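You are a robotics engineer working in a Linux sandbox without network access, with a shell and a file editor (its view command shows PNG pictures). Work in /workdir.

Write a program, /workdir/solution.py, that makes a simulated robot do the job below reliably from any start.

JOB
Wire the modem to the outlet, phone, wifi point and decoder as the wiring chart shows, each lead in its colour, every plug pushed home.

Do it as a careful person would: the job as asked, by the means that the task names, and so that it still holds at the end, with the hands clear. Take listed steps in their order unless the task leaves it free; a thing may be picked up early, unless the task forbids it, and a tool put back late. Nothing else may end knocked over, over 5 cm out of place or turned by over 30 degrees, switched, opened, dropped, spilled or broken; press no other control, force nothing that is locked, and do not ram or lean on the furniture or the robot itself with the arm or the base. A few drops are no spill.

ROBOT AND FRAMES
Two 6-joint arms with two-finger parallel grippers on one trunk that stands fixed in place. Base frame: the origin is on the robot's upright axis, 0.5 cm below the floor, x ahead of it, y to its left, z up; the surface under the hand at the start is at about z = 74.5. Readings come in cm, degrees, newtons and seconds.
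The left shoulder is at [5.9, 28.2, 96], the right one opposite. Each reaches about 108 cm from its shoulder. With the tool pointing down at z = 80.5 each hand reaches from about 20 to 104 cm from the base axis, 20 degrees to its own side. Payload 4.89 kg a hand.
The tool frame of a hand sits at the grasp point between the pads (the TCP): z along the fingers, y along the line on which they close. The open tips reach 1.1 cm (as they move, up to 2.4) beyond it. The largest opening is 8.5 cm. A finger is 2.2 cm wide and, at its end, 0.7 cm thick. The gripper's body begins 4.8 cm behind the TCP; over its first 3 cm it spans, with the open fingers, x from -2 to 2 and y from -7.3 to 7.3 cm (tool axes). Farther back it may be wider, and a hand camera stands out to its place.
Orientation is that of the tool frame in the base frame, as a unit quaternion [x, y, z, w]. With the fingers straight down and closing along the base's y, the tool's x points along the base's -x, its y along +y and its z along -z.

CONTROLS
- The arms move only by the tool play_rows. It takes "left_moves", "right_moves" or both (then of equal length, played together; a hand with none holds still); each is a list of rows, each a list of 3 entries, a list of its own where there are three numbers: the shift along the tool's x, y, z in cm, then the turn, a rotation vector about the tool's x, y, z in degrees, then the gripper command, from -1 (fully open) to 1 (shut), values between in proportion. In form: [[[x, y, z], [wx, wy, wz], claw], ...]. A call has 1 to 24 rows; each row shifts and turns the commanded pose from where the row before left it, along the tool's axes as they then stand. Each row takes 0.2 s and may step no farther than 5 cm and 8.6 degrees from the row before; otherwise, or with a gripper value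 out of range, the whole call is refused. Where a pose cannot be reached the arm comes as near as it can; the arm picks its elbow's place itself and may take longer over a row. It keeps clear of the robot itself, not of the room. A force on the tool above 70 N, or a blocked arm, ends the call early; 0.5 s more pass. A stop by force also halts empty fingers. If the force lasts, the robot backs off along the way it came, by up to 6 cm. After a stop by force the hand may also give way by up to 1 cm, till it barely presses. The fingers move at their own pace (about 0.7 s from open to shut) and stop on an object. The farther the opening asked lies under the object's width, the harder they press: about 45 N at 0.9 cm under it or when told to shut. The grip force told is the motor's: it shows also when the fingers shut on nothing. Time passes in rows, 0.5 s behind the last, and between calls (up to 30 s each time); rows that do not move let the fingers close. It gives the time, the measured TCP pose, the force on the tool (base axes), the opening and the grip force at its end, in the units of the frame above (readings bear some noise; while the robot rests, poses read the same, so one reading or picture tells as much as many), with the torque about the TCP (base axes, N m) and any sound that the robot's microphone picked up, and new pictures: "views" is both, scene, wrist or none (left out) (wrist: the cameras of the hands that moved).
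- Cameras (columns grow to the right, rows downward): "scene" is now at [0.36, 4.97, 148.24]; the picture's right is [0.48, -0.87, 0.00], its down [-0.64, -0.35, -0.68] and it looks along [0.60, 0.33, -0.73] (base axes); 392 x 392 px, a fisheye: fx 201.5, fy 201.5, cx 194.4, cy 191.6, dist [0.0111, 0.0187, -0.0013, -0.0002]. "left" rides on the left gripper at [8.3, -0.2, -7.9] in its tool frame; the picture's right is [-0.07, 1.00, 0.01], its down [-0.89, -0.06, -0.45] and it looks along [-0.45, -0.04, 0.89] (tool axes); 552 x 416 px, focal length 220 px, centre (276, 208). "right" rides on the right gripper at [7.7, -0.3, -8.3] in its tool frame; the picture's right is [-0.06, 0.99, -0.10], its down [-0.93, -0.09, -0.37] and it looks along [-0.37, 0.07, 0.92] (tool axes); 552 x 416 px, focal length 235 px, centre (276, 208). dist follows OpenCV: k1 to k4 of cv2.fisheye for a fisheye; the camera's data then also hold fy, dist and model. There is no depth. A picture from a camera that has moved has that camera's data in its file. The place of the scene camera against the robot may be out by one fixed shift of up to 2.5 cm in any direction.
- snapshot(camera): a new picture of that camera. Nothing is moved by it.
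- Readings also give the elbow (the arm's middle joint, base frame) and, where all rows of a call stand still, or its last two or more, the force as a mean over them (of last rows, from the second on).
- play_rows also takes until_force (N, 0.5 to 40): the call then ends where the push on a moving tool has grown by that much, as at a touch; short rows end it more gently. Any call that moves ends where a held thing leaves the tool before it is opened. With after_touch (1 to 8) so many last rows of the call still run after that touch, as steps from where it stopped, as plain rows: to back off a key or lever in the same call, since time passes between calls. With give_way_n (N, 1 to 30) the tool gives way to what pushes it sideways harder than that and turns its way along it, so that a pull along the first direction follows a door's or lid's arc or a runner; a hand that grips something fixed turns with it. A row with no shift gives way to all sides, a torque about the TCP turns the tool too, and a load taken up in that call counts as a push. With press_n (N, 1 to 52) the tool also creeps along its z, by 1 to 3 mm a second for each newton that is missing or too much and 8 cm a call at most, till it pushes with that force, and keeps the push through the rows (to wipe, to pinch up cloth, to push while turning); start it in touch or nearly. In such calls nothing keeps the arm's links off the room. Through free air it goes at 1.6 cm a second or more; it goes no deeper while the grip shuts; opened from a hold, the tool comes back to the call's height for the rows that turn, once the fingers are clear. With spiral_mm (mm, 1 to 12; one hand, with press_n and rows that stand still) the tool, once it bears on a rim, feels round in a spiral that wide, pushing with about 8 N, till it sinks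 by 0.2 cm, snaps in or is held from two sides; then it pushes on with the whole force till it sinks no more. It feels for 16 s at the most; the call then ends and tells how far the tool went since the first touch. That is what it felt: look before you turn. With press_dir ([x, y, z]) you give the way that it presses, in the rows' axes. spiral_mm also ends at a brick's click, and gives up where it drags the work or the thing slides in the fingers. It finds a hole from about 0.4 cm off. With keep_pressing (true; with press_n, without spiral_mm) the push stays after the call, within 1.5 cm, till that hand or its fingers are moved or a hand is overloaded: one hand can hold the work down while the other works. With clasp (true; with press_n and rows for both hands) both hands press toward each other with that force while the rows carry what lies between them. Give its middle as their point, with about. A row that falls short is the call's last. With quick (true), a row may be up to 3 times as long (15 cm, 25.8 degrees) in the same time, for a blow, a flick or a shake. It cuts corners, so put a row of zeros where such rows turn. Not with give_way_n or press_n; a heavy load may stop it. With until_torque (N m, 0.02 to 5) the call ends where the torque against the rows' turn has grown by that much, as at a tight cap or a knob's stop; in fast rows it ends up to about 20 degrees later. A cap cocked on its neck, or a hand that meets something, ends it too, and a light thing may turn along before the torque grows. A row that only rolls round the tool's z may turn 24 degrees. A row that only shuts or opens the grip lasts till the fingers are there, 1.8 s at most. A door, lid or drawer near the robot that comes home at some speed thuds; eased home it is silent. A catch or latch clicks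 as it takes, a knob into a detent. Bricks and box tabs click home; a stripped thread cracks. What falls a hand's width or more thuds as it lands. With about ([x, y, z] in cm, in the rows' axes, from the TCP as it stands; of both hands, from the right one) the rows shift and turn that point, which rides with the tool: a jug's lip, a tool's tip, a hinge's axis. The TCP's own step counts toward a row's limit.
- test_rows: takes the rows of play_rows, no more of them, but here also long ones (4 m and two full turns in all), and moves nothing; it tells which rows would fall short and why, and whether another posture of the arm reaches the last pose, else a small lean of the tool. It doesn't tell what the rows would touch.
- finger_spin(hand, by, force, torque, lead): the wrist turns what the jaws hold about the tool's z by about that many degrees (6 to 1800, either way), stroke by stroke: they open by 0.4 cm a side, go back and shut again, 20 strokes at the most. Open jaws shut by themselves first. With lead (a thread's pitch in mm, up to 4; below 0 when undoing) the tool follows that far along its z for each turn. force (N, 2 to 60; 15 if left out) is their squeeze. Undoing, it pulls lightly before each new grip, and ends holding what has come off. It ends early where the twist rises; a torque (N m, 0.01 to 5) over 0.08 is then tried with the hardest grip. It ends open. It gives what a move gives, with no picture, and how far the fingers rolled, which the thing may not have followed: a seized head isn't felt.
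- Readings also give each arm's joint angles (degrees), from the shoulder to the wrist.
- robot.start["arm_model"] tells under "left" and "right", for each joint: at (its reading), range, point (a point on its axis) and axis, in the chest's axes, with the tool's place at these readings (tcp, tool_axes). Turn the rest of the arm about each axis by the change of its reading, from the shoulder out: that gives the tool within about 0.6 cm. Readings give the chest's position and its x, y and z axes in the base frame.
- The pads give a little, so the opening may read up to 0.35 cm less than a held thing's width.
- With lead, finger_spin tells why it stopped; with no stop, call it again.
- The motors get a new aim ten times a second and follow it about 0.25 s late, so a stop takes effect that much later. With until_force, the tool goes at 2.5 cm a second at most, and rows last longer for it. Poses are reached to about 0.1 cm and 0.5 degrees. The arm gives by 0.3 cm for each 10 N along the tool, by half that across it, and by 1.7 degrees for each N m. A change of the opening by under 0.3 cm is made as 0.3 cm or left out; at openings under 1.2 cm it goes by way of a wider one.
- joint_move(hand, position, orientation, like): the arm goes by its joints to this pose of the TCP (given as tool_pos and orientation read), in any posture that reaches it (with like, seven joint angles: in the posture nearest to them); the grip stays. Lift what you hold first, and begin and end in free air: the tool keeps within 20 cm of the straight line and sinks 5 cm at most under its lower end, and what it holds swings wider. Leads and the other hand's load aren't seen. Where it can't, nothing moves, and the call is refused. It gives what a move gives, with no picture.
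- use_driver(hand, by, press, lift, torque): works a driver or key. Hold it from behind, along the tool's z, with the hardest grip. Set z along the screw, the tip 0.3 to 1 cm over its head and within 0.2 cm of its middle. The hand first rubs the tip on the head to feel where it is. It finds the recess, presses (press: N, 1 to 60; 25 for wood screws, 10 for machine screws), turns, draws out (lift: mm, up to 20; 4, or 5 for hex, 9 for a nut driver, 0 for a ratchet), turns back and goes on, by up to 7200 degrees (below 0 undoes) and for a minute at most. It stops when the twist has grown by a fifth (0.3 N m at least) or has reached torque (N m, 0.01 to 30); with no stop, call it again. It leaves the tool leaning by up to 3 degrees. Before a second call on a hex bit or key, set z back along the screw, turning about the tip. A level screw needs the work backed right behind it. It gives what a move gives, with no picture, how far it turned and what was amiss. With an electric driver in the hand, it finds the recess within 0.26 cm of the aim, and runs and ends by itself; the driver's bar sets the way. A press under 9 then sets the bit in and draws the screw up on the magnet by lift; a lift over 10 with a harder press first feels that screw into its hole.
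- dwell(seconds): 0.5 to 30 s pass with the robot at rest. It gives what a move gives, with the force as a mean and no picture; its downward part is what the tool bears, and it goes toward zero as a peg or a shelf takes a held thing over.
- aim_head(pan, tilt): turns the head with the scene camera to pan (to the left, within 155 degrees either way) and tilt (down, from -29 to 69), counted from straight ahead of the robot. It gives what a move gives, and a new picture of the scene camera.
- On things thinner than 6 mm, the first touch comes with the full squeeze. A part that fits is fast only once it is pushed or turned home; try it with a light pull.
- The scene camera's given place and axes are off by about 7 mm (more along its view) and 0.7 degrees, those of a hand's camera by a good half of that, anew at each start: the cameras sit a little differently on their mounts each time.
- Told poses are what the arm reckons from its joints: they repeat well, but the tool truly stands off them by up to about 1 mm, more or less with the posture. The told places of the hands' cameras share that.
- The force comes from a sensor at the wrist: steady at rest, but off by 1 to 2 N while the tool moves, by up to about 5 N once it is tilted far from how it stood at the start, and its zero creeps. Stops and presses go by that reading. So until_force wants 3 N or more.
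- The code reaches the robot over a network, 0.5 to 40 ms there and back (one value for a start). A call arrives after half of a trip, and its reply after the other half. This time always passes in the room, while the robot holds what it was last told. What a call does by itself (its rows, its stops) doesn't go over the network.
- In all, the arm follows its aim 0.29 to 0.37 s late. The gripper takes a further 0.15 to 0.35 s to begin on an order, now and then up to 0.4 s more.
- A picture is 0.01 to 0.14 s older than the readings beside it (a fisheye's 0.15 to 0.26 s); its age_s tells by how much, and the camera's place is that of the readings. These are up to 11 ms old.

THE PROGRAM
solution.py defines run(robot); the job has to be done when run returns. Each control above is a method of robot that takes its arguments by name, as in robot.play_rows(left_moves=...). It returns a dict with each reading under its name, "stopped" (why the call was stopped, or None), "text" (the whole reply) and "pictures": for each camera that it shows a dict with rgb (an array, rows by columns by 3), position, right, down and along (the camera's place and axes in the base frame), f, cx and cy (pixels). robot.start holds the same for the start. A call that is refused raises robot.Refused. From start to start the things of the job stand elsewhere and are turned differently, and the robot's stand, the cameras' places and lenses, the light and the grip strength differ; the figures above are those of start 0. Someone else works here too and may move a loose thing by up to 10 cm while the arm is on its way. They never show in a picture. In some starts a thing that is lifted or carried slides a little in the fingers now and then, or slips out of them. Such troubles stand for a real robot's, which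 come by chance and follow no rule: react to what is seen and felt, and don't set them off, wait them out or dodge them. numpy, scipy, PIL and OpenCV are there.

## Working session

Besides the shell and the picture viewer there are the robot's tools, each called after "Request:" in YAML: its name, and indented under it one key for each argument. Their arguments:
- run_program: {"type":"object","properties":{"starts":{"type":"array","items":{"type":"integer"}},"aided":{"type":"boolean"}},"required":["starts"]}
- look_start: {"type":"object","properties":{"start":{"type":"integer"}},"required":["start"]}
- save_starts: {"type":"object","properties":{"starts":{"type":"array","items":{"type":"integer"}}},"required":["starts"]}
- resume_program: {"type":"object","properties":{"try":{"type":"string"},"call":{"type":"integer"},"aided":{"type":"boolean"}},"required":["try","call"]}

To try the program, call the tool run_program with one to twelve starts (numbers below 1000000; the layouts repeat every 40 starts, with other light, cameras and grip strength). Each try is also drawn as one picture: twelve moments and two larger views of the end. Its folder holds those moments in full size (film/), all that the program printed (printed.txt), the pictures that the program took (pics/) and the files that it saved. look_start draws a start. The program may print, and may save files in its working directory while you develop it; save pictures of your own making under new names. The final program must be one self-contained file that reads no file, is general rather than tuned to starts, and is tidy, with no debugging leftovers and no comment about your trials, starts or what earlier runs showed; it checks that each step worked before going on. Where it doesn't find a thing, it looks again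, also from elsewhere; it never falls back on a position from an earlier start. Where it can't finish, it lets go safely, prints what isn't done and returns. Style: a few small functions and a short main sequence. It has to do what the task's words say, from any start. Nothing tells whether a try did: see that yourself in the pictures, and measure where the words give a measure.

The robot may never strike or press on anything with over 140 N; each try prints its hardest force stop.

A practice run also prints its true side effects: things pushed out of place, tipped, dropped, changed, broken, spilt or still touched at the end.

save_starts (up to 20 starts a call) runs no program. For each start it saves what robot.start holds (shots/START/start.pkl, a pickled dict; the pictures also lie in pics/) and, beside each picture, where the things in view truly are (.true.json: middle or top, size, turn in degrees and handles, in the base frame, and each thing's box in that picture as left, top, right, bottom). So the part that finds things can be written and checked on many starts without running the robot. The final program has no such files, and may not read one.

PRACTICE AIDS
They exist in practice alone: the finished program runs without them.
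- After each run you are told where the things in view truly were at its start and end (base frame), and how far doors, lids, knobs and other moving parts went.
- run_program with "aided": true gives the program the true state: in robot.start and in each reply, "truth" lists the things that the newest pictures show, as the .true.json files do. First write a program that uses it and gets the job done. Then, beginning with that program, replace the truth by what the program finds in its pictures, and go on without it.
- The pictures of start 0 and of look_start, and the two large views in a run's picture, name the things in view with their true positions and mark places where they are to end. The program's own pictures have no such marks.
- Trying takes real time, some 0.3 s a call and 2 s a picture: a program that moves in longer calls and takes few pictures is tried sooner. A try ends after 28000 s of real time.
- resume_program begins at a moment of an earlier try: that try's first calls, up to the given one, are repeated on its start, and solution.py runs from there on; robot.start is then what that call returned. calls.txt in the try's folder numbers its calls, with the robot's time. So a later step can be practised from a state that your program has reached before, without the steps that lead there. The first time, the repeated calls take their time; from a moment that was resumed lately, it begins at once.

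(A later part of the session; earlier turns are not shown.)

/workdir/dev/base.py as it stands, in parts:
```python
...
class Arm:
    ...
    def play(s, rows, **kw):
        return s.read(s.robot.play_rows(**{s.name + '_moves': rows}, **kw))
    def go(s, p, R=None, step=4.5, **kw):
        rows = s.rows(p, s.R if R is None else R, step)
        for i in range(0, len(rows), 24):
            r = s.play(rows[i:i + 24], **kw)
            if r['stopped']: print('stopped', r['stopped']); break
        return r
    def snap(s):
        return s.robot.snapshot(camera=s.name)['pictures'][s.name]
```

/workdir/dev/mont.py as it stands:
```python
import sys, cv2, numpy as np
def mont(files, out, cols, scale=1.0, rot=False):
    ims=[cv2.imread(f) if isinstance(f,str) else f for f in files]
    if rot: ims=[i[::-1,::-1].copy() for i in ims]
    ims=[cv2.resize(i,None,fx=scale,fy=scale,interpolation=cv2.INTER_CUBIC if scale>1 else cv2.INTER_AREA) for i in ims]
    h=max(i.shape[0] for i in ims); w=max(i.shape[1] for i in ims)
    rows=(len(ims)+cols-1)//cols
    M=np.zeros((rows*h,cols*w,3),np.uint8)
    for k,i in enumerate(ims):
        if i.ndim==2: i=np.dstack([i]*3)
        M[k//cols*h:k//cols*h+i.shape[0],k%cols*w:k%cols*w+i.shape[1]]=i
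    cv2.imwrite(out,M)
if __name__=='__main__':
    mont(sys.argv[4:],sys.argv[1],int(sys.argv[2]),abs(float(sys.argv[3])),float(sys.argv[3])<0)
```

View /workdir/v/a.png

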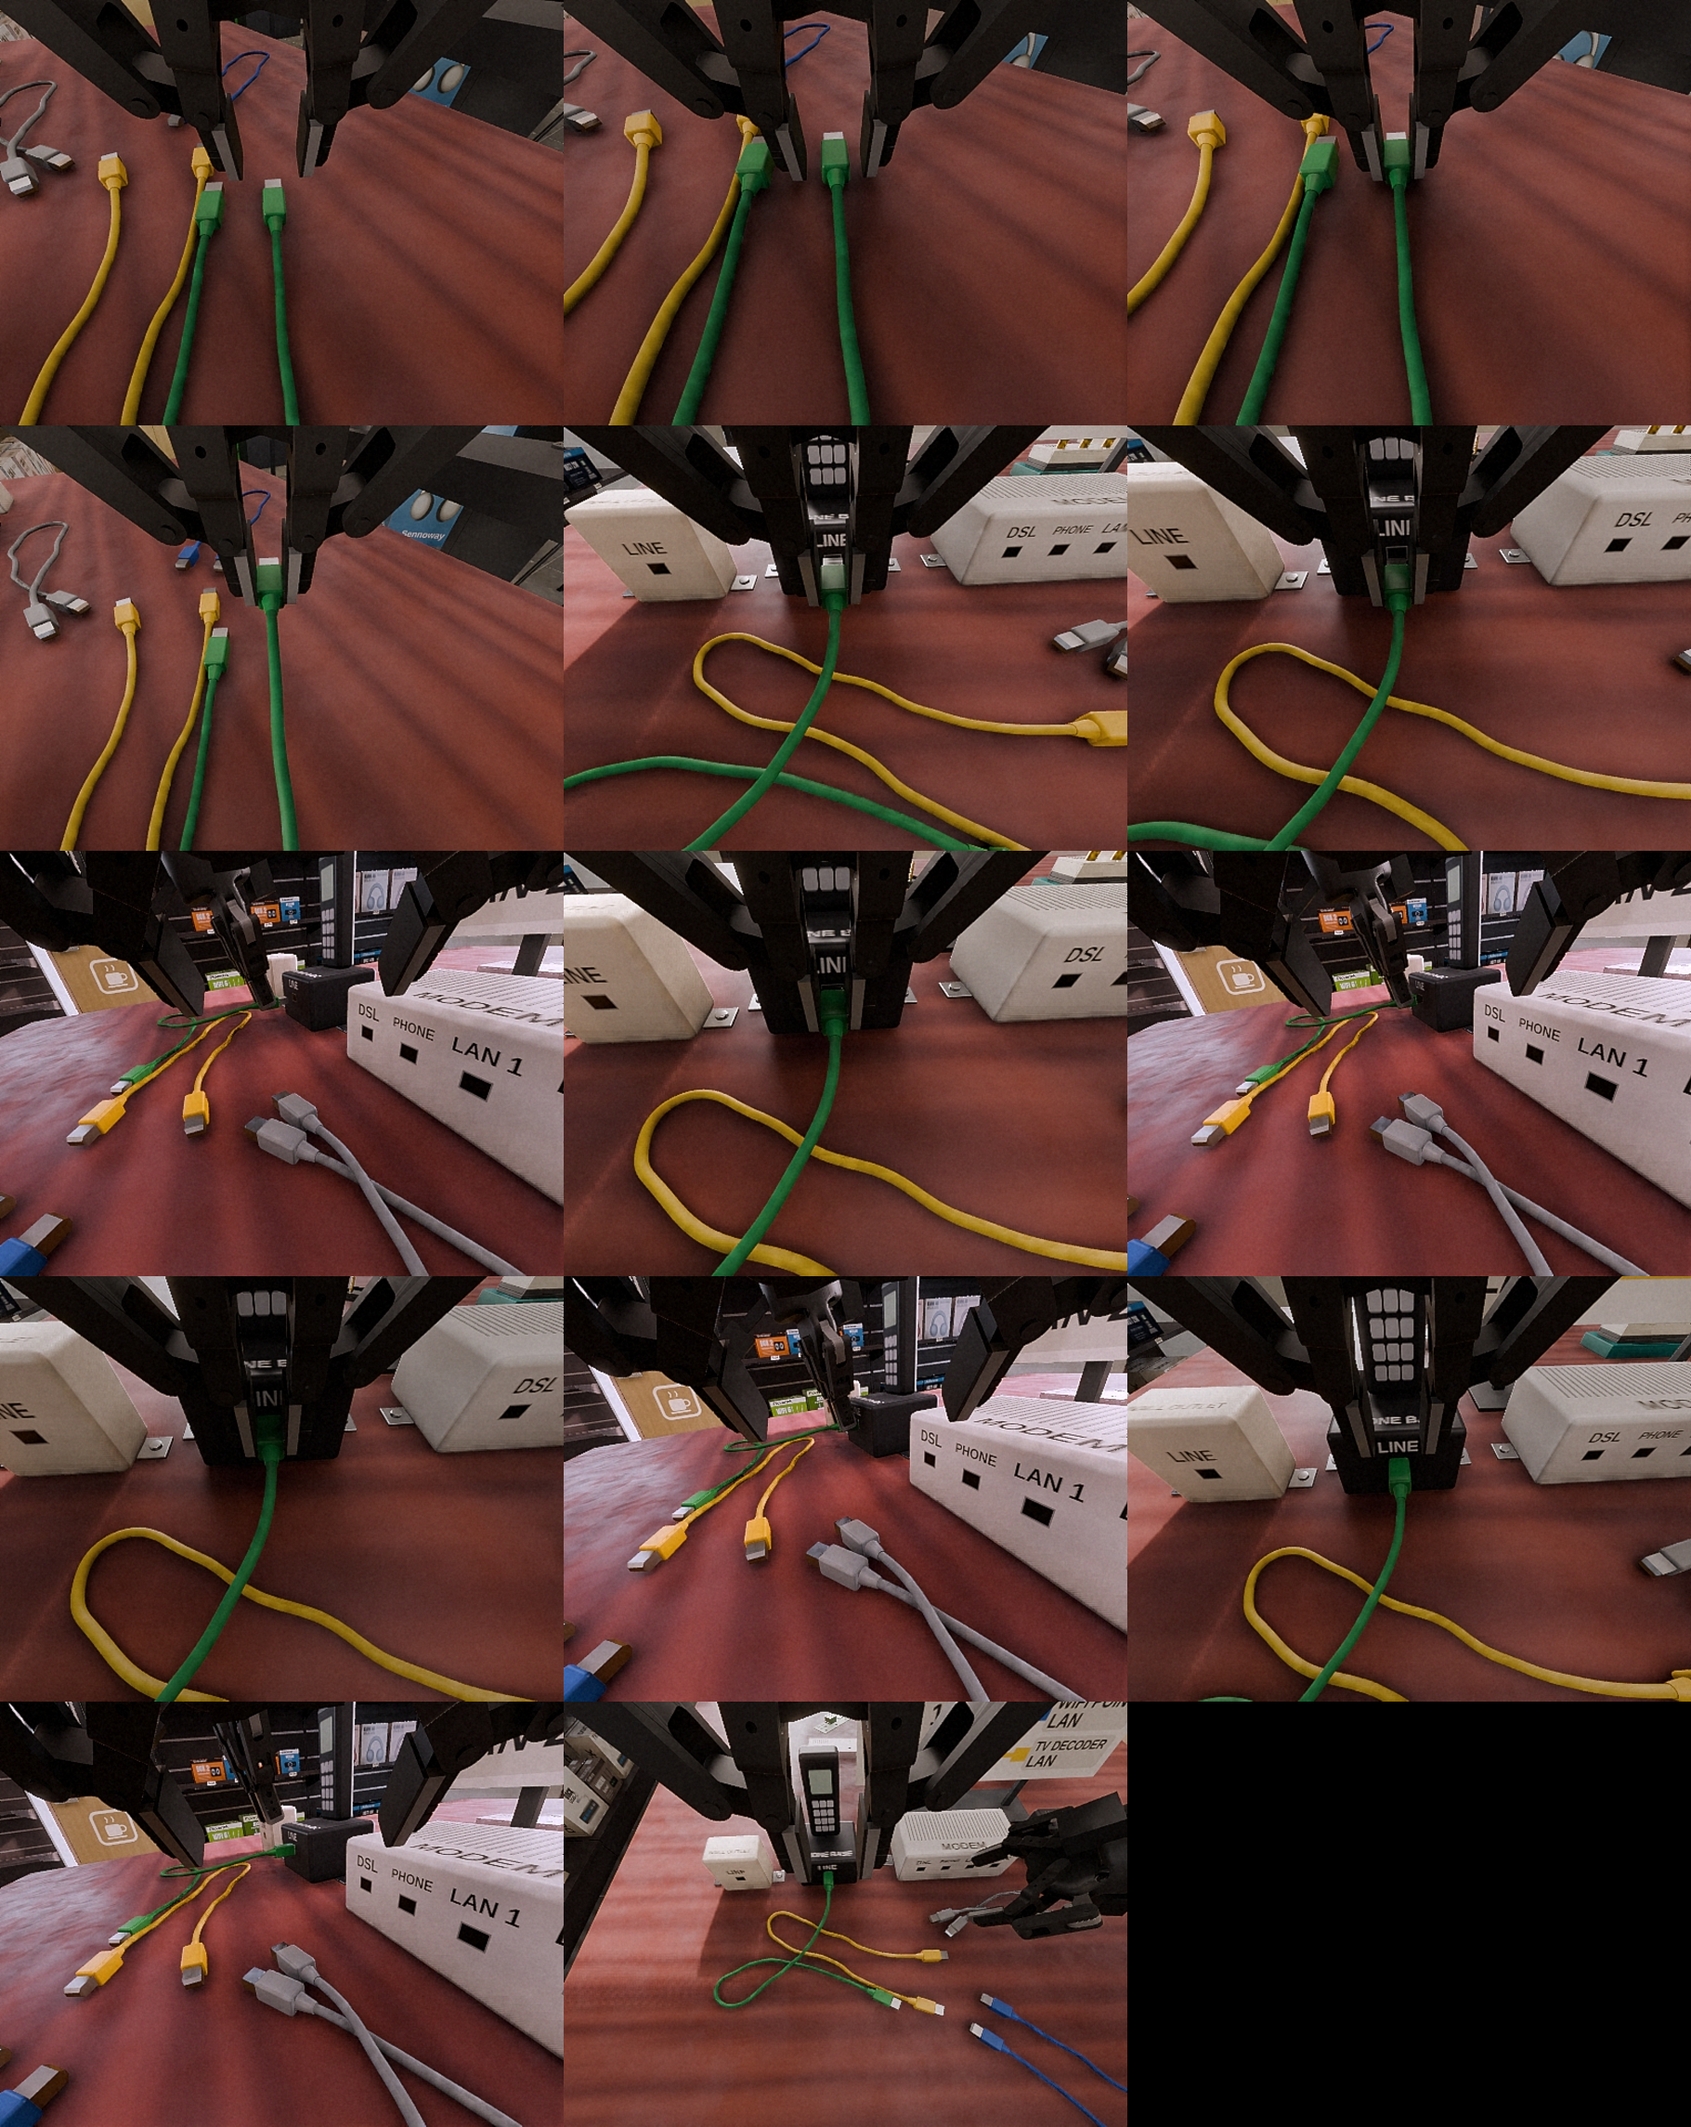

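```bash
cd /workdir; cat >> dev/base.py <<'E'
np.set_printoptions(suppress=True,precision=2,linewidth=150)
def claw(w): return 1-2*w/8.5
def show(A,tag):
    extra=[l[:90] for l in A.r['text'].split('\n') if not l.startswith(('left','right','chest','head','t:'))]
    print(tag,A.r['t'],A.p,Rot.from_matrix(A.R@np.diag([-1,1,-1])).as_euler('ZXY',degrees=True),'F',A.F,'T',A.T,'op',A.opening,A.r[A.name+'_gripper_force'],extra)
def still(A,n=1,**kw): return A.play([[[0,0,0],[0,0,0],A.claw]]*n,**kw)
def unit(v): return np.asarray(v,float)/np.linalg.norm(v)
def aim(A, eye, target, ahead=None, spin=0):
    st=A.robot.start; pic=st['pictures'][A.name]
    R0=Rot.from_quat(st[A.name+'_orientation']).as_matrix(); p0=np.array(st[A.name+'_tool_pos'])
    Rm=R0.T@np.column_stack([pic['right'],pic['down'],pic['along']]); pm=R0.T@(pic['position']-p0)
    z=unit(np.subtract(target,eye)); up=np.array([0,0,1.]) if ahead is None else np.asarray(ahead,float)
    x=unit(np.cross(up,z)); C=np.column_stack([x,np.cross(z,x),z])@Rot.from_euler('z',spin,degrees=True).as_matrix()
    R=Rot.from_matrix(C@Rm.T).as_matrix()
    return np.asarray(eye)-R@pm, R
E
cat dev/base.py > solution.py; cat >> solution.py <<'E'
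def run(robot):
    L, R = Arm(robot,'left'), Arm(robot,'right')
    for A,s in ((L,1),(R,-1)):
        A.go(*aim(A,[48,18*s,102],[85,12*s,78])); A.snap()
    for A,s in ((L,1),(R,-1)):
        A.go(*aim(A,[62,16*s,110],[70,16*s,75],[1,0,0])); A.snap()
E
```

```text
(no output)
```

Request:
run_program:
  starts: [0,1,2,3,4,5,6,7,8,9,10,11]
  aided: true

```text
start 0: the program ran to its end; ended at 7 s after 8 calls; force stops 0; side effects: none; picture: runs/005_start0/film.png
truly, at the start (base frame, cm): grey lead middle [82.0, -4.8, 75.0]; grey plug middle [77.8, 9.4, 75.3], turned 22.0 degrees; grey plug middle [76.4, 7.3, 75.2], turned 46.0 degrees; green lead middle [66.6, 33.1, 74.9]; green plug middle [60.1, 19.9, 75.2], turned 162.0 degrees; green plug middle [64.3, 18.6, 75.2], turned 161.0 degrees; blue lead middle [55.5, -8.5, 74.9]; blue plug middle [60.8, 5.1, 75.2], turned -28.0 degrees; blue plug middle [64.8, 3.1, 75.2], turned -26.0 degrees; yellow lead middle [70.5, 26.3, 74.9]; yellow plug middle [63.9, 12.9, 75.2], turned 168.0 degrees; yellow plug middle [71.0, 11.6, 75.2], turned -173.0 degrees
truly, at the end (base frame, cm): grey lead middle [82.0, -4.8, 75.0]; grey plug middle [77.8, 9.4, 75.3], turned 22.0 degrees; grey plug middle [76.4, 7.3, 75.2], turned 46.0 degrees; green lead middle [66.6, 33.1, 74.9]; green plug middle [60.1, 19.9, 75.2], turned 162.0 degrees; green plug middle [64.3, 18.6, 75.2], turned 161.0 degrees; blue lead middle [55.5, -8.5, 74.9]; blue plug middle [60.8, 5.1, 75.2], turned -28.0 degrees; blue plug middle [64.8, 3.1, 75.2], turned -26.0 degrees; yellow lead middle [70.5, 26.3, 74.9]; yellow plug middle [63.9, 12.9, 75.2], turned 168.0 degrees; yellow plug middle [71.0, 11.6, 75.2], turned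 -173.0 degrees

start 1: the program ran to its end; ended at 8 s after 8 calls; force stops 0; side effects: none; picture: runs/005_start1/film.png
truly, at the start (base frame, cm): grey lead middle [74.9, -15.4, 73.5]; grey plug middle [74.3, 0.7, 73.8], turned -7.0 degrees; grey plug middle [83.3, -4.0, 73.8], turned -16.0 degrees; green lead middle [64.7, 23.5, 73.5]; green plug middle [67.8, 9.2, 73.8], turned -159.0 degrees; green plug middle [71.9, 10.8, 73.8], turned -159.0 degrees; blue lead middle [65.8, -3.8, 73.5]; blue plug middle [57.4, 8.2, 73.8], turned 27.0 degrees; blue plug middle [61.3, 10.2, 73.8], turned 27.0 degrees; yellow lead middle [64.6, 40.2, 73.5]; yellow plug middle [68.3, 25.3, 73.8], turned -160.0 degrees; yellow plug middle [76.3, 30.9, 73.8], turned -140.0 degrees
truly, at the end (base frame, cm): grey lead middle [74.9, -15.4, 73.5]; grey plug middle [74.3, 0.7, 73.8], turned -7.0 degrees; grey plug middle [83.3, -4.0, 73.8], turned -16.0 degrees; green lead middle [64.7, 23.5, 73.5]; green plug middle [67.8, 9.2, 73.8], turned -159.0 degrees; green plug middle [71.9, 10.8, 73.8], turned -159.0 degrees; blue lead middle [65.8, -3.8, 73.5]; blue plug middle [57.4, 8.2, 73.8], turned 27.0 degrees; blue plug middle [61.3, 10.2, 73.8], turned 27.0 degrees; yellow lead middle [64.6, 40.2, 73.5]; yellow plug middle [68.3, 25.3, 73.8], turned -160.0 degrees; yellow plug middle [76.3, 30.9, 73.8], turned -140.0 degrees

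start 2: the program ran to its end; ended at 7 s after 8 calls; force stops 0; side effects: none; picture: runs/005_start2/film.png
truly, at the start (base frame, cm): grey lead middle [66.9, -28.3, 74.4]; grey plug middle [62.8, -13.4, 74.8], turned 0.0 degrees; grey plug middle [73.3, -14.4, 74.8], turned 4.0 degrees; green lead middle [61.8, 25.5, 74.5]; green plug middle [60.8, 10.4, 74.8], turned -172.0 degrees; green plug middle [65.6, 11.7, 74.8], turned -180.0 degrees; blue lead middle [46.7, -14.7, 74.4]; blue plug middle [54.1, -1.8, 74.8], turned -42.0 degrees; blue plug middle [57.4, -4.7, 74.8], turned -40.0 degrees; yellow lead middle [66.9, 15.0, 74.4]; yellow plug middle [60.6, 1.3, 74.8], turned 169.0 degrees; yellow plug middle [73.0, 0.4, 74.8], turned -149.0 degrees
truly, at the end (base frame, cm): grey lead middle [66.9, -28.3, 74.4]; grey plug middle [62.8, -13.4, 74.8], turned 0.0 degrees; grey plug middle [73.3, -14.4, 74.8], turned 4.0 degrees; green lead middle [61.8, 25.5, 74.5]; green plug middle [60.8, 10.4, 74.8], turned -172.0 degrees; green plug middle [65.6, 11.7, 74.8], turned -180.0 degrees; blue lead middle [46.7, -14.7, 74.4]; blue plug middle [54.1, -1.8, 74.8], turned -42.0 degrees; blue plug middle [57.4, -4.7, 74.8], turned -40.0 degrees; yellow lead middle [66.9, 15.0, 74.4]; yellow plug middle [60.6, 1.3, 74.8], turned 169.0 degrees; yellow plug middle [73.0, 0.4, 74.8], turned -149.0 degrees

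start 3: the program ran to its end; ended at 7 s after 8 calls; force stops 0; side effects: none; picture: runs/005_start3/film.png
truly, at the start (base frame, cm): grey lead middle [66.8, -18.7, 74.2]; grey plug middle [63.3, -5.4, 74.5], turned 13.0 degrees; grey plug middle [66.9, -3.6, 74.5], turned 21.0 degrees; green lead middle [48.8, 22.6, 74.2]; green plug middle [54.1, 8.0, 74.5], turned -150.0 degrees; green plug middle [60.6, 14.2, 74.5], turned -143.0 degrees; blue lead middle [50.5, -14.2, 74.2]; blue plug middle [49.8, 1.0, 74.5], turned -7.0 degrees; blue plug middle [59.6, -1.9, 74.5], turned -28.0 degrees; yellow lead middle [63.6, 15.6, 74.6]; yellow plug middle [58.2, 2.4, 74.7], turned 173.0 degrees; yellow plug middle [63.5, 0.9, 74.5], turned -168.0 degrees
truly, at the end (base frame, cm): grey lead middle [66.8, -18.7, 74.2]; grey plug middle [63.3, -5.4, 74.5], turned 13.0 degrees; grey plug middle [66.9, -3.6, 74.5], turned 21.0 degrees; green lead middle [48.8, 22.6, 74.2]; green plug middle [54.1, 8.0, 74.5], turned -150.0 degrees; green plug middle [60.6, 14.2, 74.5], turned -143.0 degrees; blue lead middle [50.5, -14.2, 74.2]; blue plug middle [49.8, 1.0, 74.5], turned -7.0 degrees; blue plug middle [59.6, -1.9, 74.5], turned -28.0 degrees; yellow lead middle [63.6, 15.6, 74.6]; yellow plug middle [58.2, 2.4, 74.7], turned 173.0 degrees; yellow plug middle [63.5, 0.9, 74.5], turned -168.0 degrees

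start 4: the program ran to its end; ended at 8 s after 8 calls; force stops 0; side effects: none; picture: runs/005_start4/film.png
truly, at the start (base frame, cm): grey lead middle [70.6, -10.1, 75.2]; grey plug middle [62.5, 1.3, 75.5], turned 28.0 degrees; grey plug middle [69.0, 3.4, 75.5], turned 85.0 degrees; green lead middle [51.7, 37.8, 75.1]; green plug middle [50.4, 24.0, 75.5], turned -166.0 degrees; green plug middle [58.3, 23.4, 75.5], turned -158.0 degrees; blue lead middle [63.3, -1.9, 75.1]; blue plug middle [61.1, 12.5, 75.5], turned 3.0 degrees; blue plug middle [64.8, 12.3, 75.5], turned 20.0 degrees; yellow lead middle [66.2, 40.8, 75.1]; yellow plug middle [58.8, 29.1, 75.5], turned 141.0 degrees; yellow plug middle [65.7, 25.2, 75.5], turned 161.0 degrees
truly, at the end (base frame, cm): grey lead middle [70.6, -10.1, 75.2]; grey plug middle [62.5, 1.3, 75.5], turned 28.0 degrees; grey plug middle [69.0, 3.4, 75.5], turned 85.0 degrees; green lead middle [51.7, 37.8, 75.1]; green plug middle [50.4, 24.0, 75.5], turned -166.0 degrees; green plug middle [58.3, 23.4, 75.5], turned -158.0 degrees; blue lead middle [63.3, -1.9, 75.1]; blue plug middle [61.1, 12.5, 75.5], turned 3.0 degrees; blue plug middle [64.8, 12.3, 75.5], turned 20.0 degrees; yellow lead middle [66.2, 40.8, 75.1]; yellow plug middle [58.8, 29.1, 75.5], turned 141.0 degrees; yellow plug middle [65.7, 25.2, 75.5], turned 161.0 degrees

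start 5: the program ran to its end; ended at 8 s after 8 calls; force stops 0; side effects: none; picture: runs/005_start5/film.png
truly, at the start (base frame, cm): grey lead middle [62.2, -33.3, 73.8]; grey plug middle [64.1, -19.6, 73.9], turned -18.0 degrees; grey plug middle [72.7, -22.0, 74.0], turned -68.0 degrees; green lead middle [48.8, 7.0, 73.5]; green plug middle [47.8, -6.1, 73.8], turned -157.0 degrees; green plug middle [51.1, -8.2, 73.8], turned -174.0 degrees; blue lead middle [58.7, -39.5, 73.5]; blue plug middle [56.5, -23.4, 73.8], turned 4.0 degrees; blue plug middle [69.0, -28.4, 73.9], turned -29.0 degrees; yellow lead middle [67.3, -2.1, 73.7]; yellow plug middle [61.9, -16.9, 73.9], turned 151.0 degrees; yellow plug middle [60.9, -11.2, 73.8], turned 120.0 degrees
truly, at the end (base frame, cm): grey lead middle [62.2, -33.3, 73.8]; grey plug middle [64.1, -19.6, 73.9], turned -18.0 degrees; grey plug middle [72.7, -22.0, 74.0], turned -68.0 degrees; green lead middle [48.8, 7.0, 73.5]; green plug middle [47.8, -6.1, 73.8], turned -157.0 degrees; green plug middle [51.1, -8.2, 73.8], turned -174.0 degrees; blue lead middle [58.7, -39.5, 73.5]; blue plug middle [56.5, -23.4, 73.8], turned 4.0 degrees; blue plug middle [69.0, -28.4, 73.9], turned -29.0 degrees; yellow lead middle [67.3, -2.1, 73.7]; yellow plug middle [61.9, -16.9, 73.9], turned 151.0 degrees; yellow plug middle [60.9, -11.2, 73.8], turned 120.0 degrees

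start 6: the program ran to its end; ended at 7 s after 8 calls; force stops 0; side effects: none; picture: runs/005_start6/film.png
truly, at the start (base frame, cm): grey lead middle [76.1, -33.7, 73.8]; grey plug middle [75.3, -19.5, 74.2], turned 7.0 degrees; grey plug middle [78.0, -19.1, 74.2], turned -3.0 degrees; green lead middle [58.7, 12.2, 73.8]; green plug middle [55.8, -3.0, 74.2], turned 175.0 degrees; green plug middle [62.4, -1.5, 74.2], turned -179.0 degrees; blue lead middle [70.2, -14.1, 73.8]; blue plug middle [69.5, -1.0, 74.2], turned 26.0 degrees; blue plug middle [79.8, -2.9, 74.2], turned 3.0 degrees; yellow lead middle [62.4, 28.5, 73.9]; yellow plug middle [60.6, 13.6, 74.2], turned -173.0 degrees; yellow plug middle [68.7, 14.9, 74.2], turned -175.0 degrees
truly, at the end (base frame, cm): grey lead middle [76.1, -33.7, 73.8]; grey plug middle [75.3, -19.5, 74.2], turned 7.0 degrees; grey plug middle [78.0, -19.1, 74.2], turned -3.0 degrees; green lead middle [58.7, 12.2, 73.8]; green plug middle [55.8, -3.0, 74.2], turned 175.0 degrees; green plug middle [62.4, -1.5, 74.2], turned -179.0 degrees; blue lead middle [70.2, -14.1, 73.8]; blue plug middle [69.5, -1.0, 74.2], turned 26.0 degrees; blue plug middle [79.8, -2.9, 74.2], turned 3.0 degrees; yellow lead middle [62.4, 28.5, 73.9]; yellow plug middle [60.6, 13.6, 74.2], turned -173.0 degrees; yellow plug middle [68.7, 14.9, 74.2], turned -175.0 degrees

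start 7: the program ran to its end; ended at 8 s after 8 calls; force stops 0; side effects: none; picture: runs/005_start7/film.png
truly, at the start (base frame, cm): grey lead middle [62.3, -46.0, 74.3]; grey plug middle [60.4, -32.3, 74.6], turned 25.0 degrees; grey plug middle [66.6, -31.6, 74.6], turned -6.0 degrees; green lead middle [62.3, 1.7, 74.3]; green plug middle [52.6, -9.1, 74.6], turned 153.0 degrees; green plug middle [57.3, -12.3, 74.6], turned 145.0 degrees; blue lead middle [52.5, -33.7, 74.3]; blue plug middle [56.5, -19.3, 74.6], turned -11.0 degrees; blue plug middle [63.7, -23.8, 74.6], turned -39.0 degrees; yellow lead middle [73.8, -3.1, 74.3]; yellow plug middle [64.3, -13.0, 74.6], turned 146.0 degrees; yellow plug middle [67.9, -17.5, 74.6], turned 150.0 degrees
truly, at the end (base frame, cm): grey lead middle [62.3, -46.0, 74.3]; grey plug middle [60.4, -32.3, 74.6], turned 25.0 degrees; grey plug middle [66.6, -31.6, 74.6], turned -6.0 degrees; green lead middle [62.3, 1.7, 74.3]; green plug middle [52.6, -9.1, 74.6], turned 153.0 degrees; green plug middle [57.3, -12.3, 74.6], turned 145.0 degrees; blue lead middle [52.5, -33.7, 74.3]; blue plug middle [56.5, -19.3, 74.6], turned -11.0 degrees; blue plug middle [63.7, -23.8, 74.6], turned -39.0 degrees; yellow lead middle [73.8, -3.1, 74.3]; yellow plug middle [64.3, -13.0, 74.6], turned 146.0 degrees; yellow plug middle [67.9, -17.5, 74.6], turned 150.0 degrees

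start 8: the program ran to its end; ended at 7 s after 8 calls; force stops 0; side effects: none; picture: runs/005_start8/film.png
truly, at the start (base frame, cm): grey lead middle [72.4, -29.2, 76.7]; grey plug middle [68.8, -15.4, 73.9], turned -1.0 degrees; grey plug middle [72.4, -18.1, 73.9], turned 17.0 degrees; green lead middle [56.6, 5.7, 73.5]; green plug middle [45.2, -5.5, 73.9], turned 141.0 degrees; green plug middle [56.4, -9.1, 73.9], turned 154.0 degrees; blue lead middle [59.4, -43.2, 73.5]; blue plug middle [56.7, -28.6, 73.9], turned 7.0 degrees; blue plug middle [59.8, -28.9, 73.9], turned 1.0 degrees; yellow lead middle [64.3, 21.5, 73.5]; yellow plug middle [68.3, 8.4, 73.9], turned -149.0 degrees; yellow plug middle [70.8, 7.6, 73.9], turned -159.0 degrees
truly, at the end (base frame, cm): grey lead middle [72.4, -29.2, 76.7]; grey plug middle [68.8, -15.4, 73.9], turned -1.0 degrees; grey plug middle [72.4, -18.1, 73.9], turned 17.0 degrees; green lead middle [56.6, 5.7, 73.5]; green plug middle [45.2, -5.5, 73.9], turned 141.0 degrees; green plug middle [56.4, -9.1, 73.9], turned 154.0 degrees; blue lead middle [59.4, -43.2, 73.5]; blue plug middle [56.7, -28.6, 73.9], turned 7.0 degrees; blue plug middle [59.8, -28.9, 73.9], turned 1.0 degrees; yellow lead middle [64.3, 21.5, 73.5]; yellow plug middle [68.3, 8.4, 73.9], turned -149.0 degrees; yellow plug middle [70.8, 7.6, 73.9], turned -159.0 degrees

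start 9: the program ran to its end; ended at 8 s after 8 calls; force stops 0; side effects: none; picture: runs/005_start9/film.png
truly, at the start (base frame, cm): grey lead middle [69.3, -20.0, 74.2]; grey plug middle [64.5, -6.1, 74.6], turned 29.0 degrees; grey plug middle [67.6, -5.9, 74.6], turned 11.0 degrees; green lead middle [48.7, 27.8, 74.4]; green plug middle [56.5, 19.6, 74.6], turned -105.0 degrees; green plug middle [58.0, 15.5, 74.7], turned -127.0 degrees; blue lead middle [61.6, -29.1, 74.2]; blue plug middle [57.1, -14.2, 74.6], turned 28.0 degrees; yellow lead middle [71.1, 13.6, 74.2]; yellow plug middle [71.1, -0.9, 74.6], turned -171.0 degrees; yellow plug middle [72.8, -0.5, 74.6], turned -164.0 degrees
truly, at the end (base frame, cm): grey lead middle [69.3, -20.0, 74.2]; grey plug middle [64.5, -6.1, 74.6], turned 29.0 degrees; grey plug middle [67.6, -5.9, 74.6], turned 11.0 degrees; green lead middle [48.7, 27.8, 74.4]; green plug middle [56.5, 19.6, 74.6], turned -105.0 degrees; green plug middle [58.0, 15.5, 74.7], turned -127.0 degrees; blue lead middle [61.6, -29.1, 74.2]; blue plug middle [51.4, -19.3, 74.6], turned 27.0 degrees; blue plug middle [57.1, -14.2, 74.6], turned 28.0 degrees; yellow lead middle [71.1, 13.6, 74.2]; yellow plug middle [71.1, -0.9, 74.6], turned -171.0 degrees; yellow plug middle [72.8, -0.5, 74.6], turned -164.0 degrees

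start 10: the program ran to its end; ended at 7 s after 8 calls; force stops 0; side effects: none; picture: runs/005_start10/film.png
truly, at the start (base frame, cm): grey lead middle [72.0, -19.1, 74.9]; grey plug middle [68.9, -4.9, 75.3], turned -13.0 degrees; grey plug middle [78.0, -4.8, 75.3], turned -22.0 degrees; green lead middle [66.1, 24.8, 75.1]; green plug middle [59.6, 11.7, 75.3], turned 163.0 degrees; green plug middle [63.7, 10.3, 75.3], turned 163.0 degrees; blue lead middle [63.5, -28.0, 74.9]; blue plug middle [61.5, -14.2, 75.3], turned 0.0 degrees; blue plug middle [63.3, -13.0, 75.3], turned 4.0 degrees; yellow lead middle [73.2, 30.1, 75.1]; yellow plug middle [73.5, 18.5, 75.5], turned 174.0 degrees; yellow plug middle [76.1, 14.8, 75.3], turned -173.0 degrees
truly, at the end (base frame, cm): grey lead middle [72.0, -19.1, 74.9]; grey plug middle [68.9, -4.9, 75.3], turned -13.0 degrees; grey plug middle [78.0, -4.8, 75.3], turned -22.0 degrees; green lead middle [66.1, 24.8, 75.1]; green plug middle [59.6, 11.7, 75.3], turned 163.0 degrees; green plug middle [63.7, 10.3, 75.3], turned 163.0 degrees; blue lead middle [63.5, -28.0, 74.9]; blue plug middle [61.5, -14.2, 75.3], turned 0.0 degrees; blue plug middle [63.3, -13.0, 75.3], turned 4.0 degrees; yellow lead middle [73.2, 30.1, 75.1]; yellow plug middle [73.5, 18.5, 75.5], turned 174.0 degrees; yellow plug middle [76.1, 14.8, 75.3], turned -173.0 degrees

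start 11: the program ran to its end; ended at 8 s after 8 calls; force stops 0; side effects: none; picture: runs/005_start11/film.png
truly, at the start (base frame, cm): grey lead middle [72.2, -23.1, 75.3]; grey plug middle [71.6, -8.5, 75.3], turned -7.0 degrees; grey plug middle [76.0, -9.0, 75.3], turned -7.0 degrees; green lead middle [61.8, 12.3, 75.0]; green plug middle [57.1, -0.5, 75.3], turned -170.0 degrees; green plug middle [63.0, -3.0, 75.3], turned -172.0 degrees; blue lead middle [73.7, -42.9, 74.9]; blue plug middle [71.4, -29.5, 75.3], turned -9.0 degrees; blue plug middle [74.7, -27.8, 75.3], turned 0.0 degrees; yellow lead middle [85.5, 28.4, 74.9]; yellow plug middle [79.5, 15.1, 75.3], turned 161.0 degrees; yellow plug middle [84.3, 13.8, 75.3], turned 170.0 degrees
truly, at the end (base frame, cm): grey lead middle [72.2, -23.1, 75.3]; grey plug middle [71.6, -8.5, 75.3], turned -7.0 degrees; grey plug middle [76.0, -9.0, 75.3], turned -7.0 degrees; green lead middle [61.8, 12.3, 75.0]; green plug middle [57.1, -0.5, 75.3], turned -170.0 degrees; green plug middle [63.0, -3.0, 75.3], turned -172.0 degrees; blue lead middle [73.7, -42.9, 74.9]; blue plug middle [71.4, -29.5, 75.3], turned -9.0 degrees; blue plug middle [74.7, -27.8, 75.3], turned 0.0 degrees; yellow lead middle [85.5, 28.4, 74.9]; yellow plug middle [79.5, 15.1, 75.3], turned 161.0 degrees; yellow plug middle [84.3, 13.8, 75.3], turned 170.0 degrees
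```

```bash
cd /workdir; ls runs; ls runs/*start11/pics
```

```text
003_start0
004_start0
005_start0
005_start1
005_start10
005_start11
005_start2
005_start3
005_start4
005_start5
005_start6
005_start7
005_start8
005_start9
000_left.json
000_left.png
000_right.json
000_right.png
000_scene.json
000_scene.png
002_left.json
002_left.png
004_right.json
004_right.png
007_left.json
007_left.png
009_right.json
009_right.png
```

```bash
cd /workdir; python3 dev/mont.py v/a.png 3 -1 $(for s in 0 1 2 3 4 5 6 7 8 9 10 11; do ls runs/005_start$s/pics/*left.png | sed -n 2p; done); python3 dev/mont.py v/b.png 3 -1 $(for s in 0 1 2 3 4 5 6 7 8 9 10 11; do ls runs/005_start$s/pics/*right.png | sed -n 3p; done)
```

```text
(no output)
```

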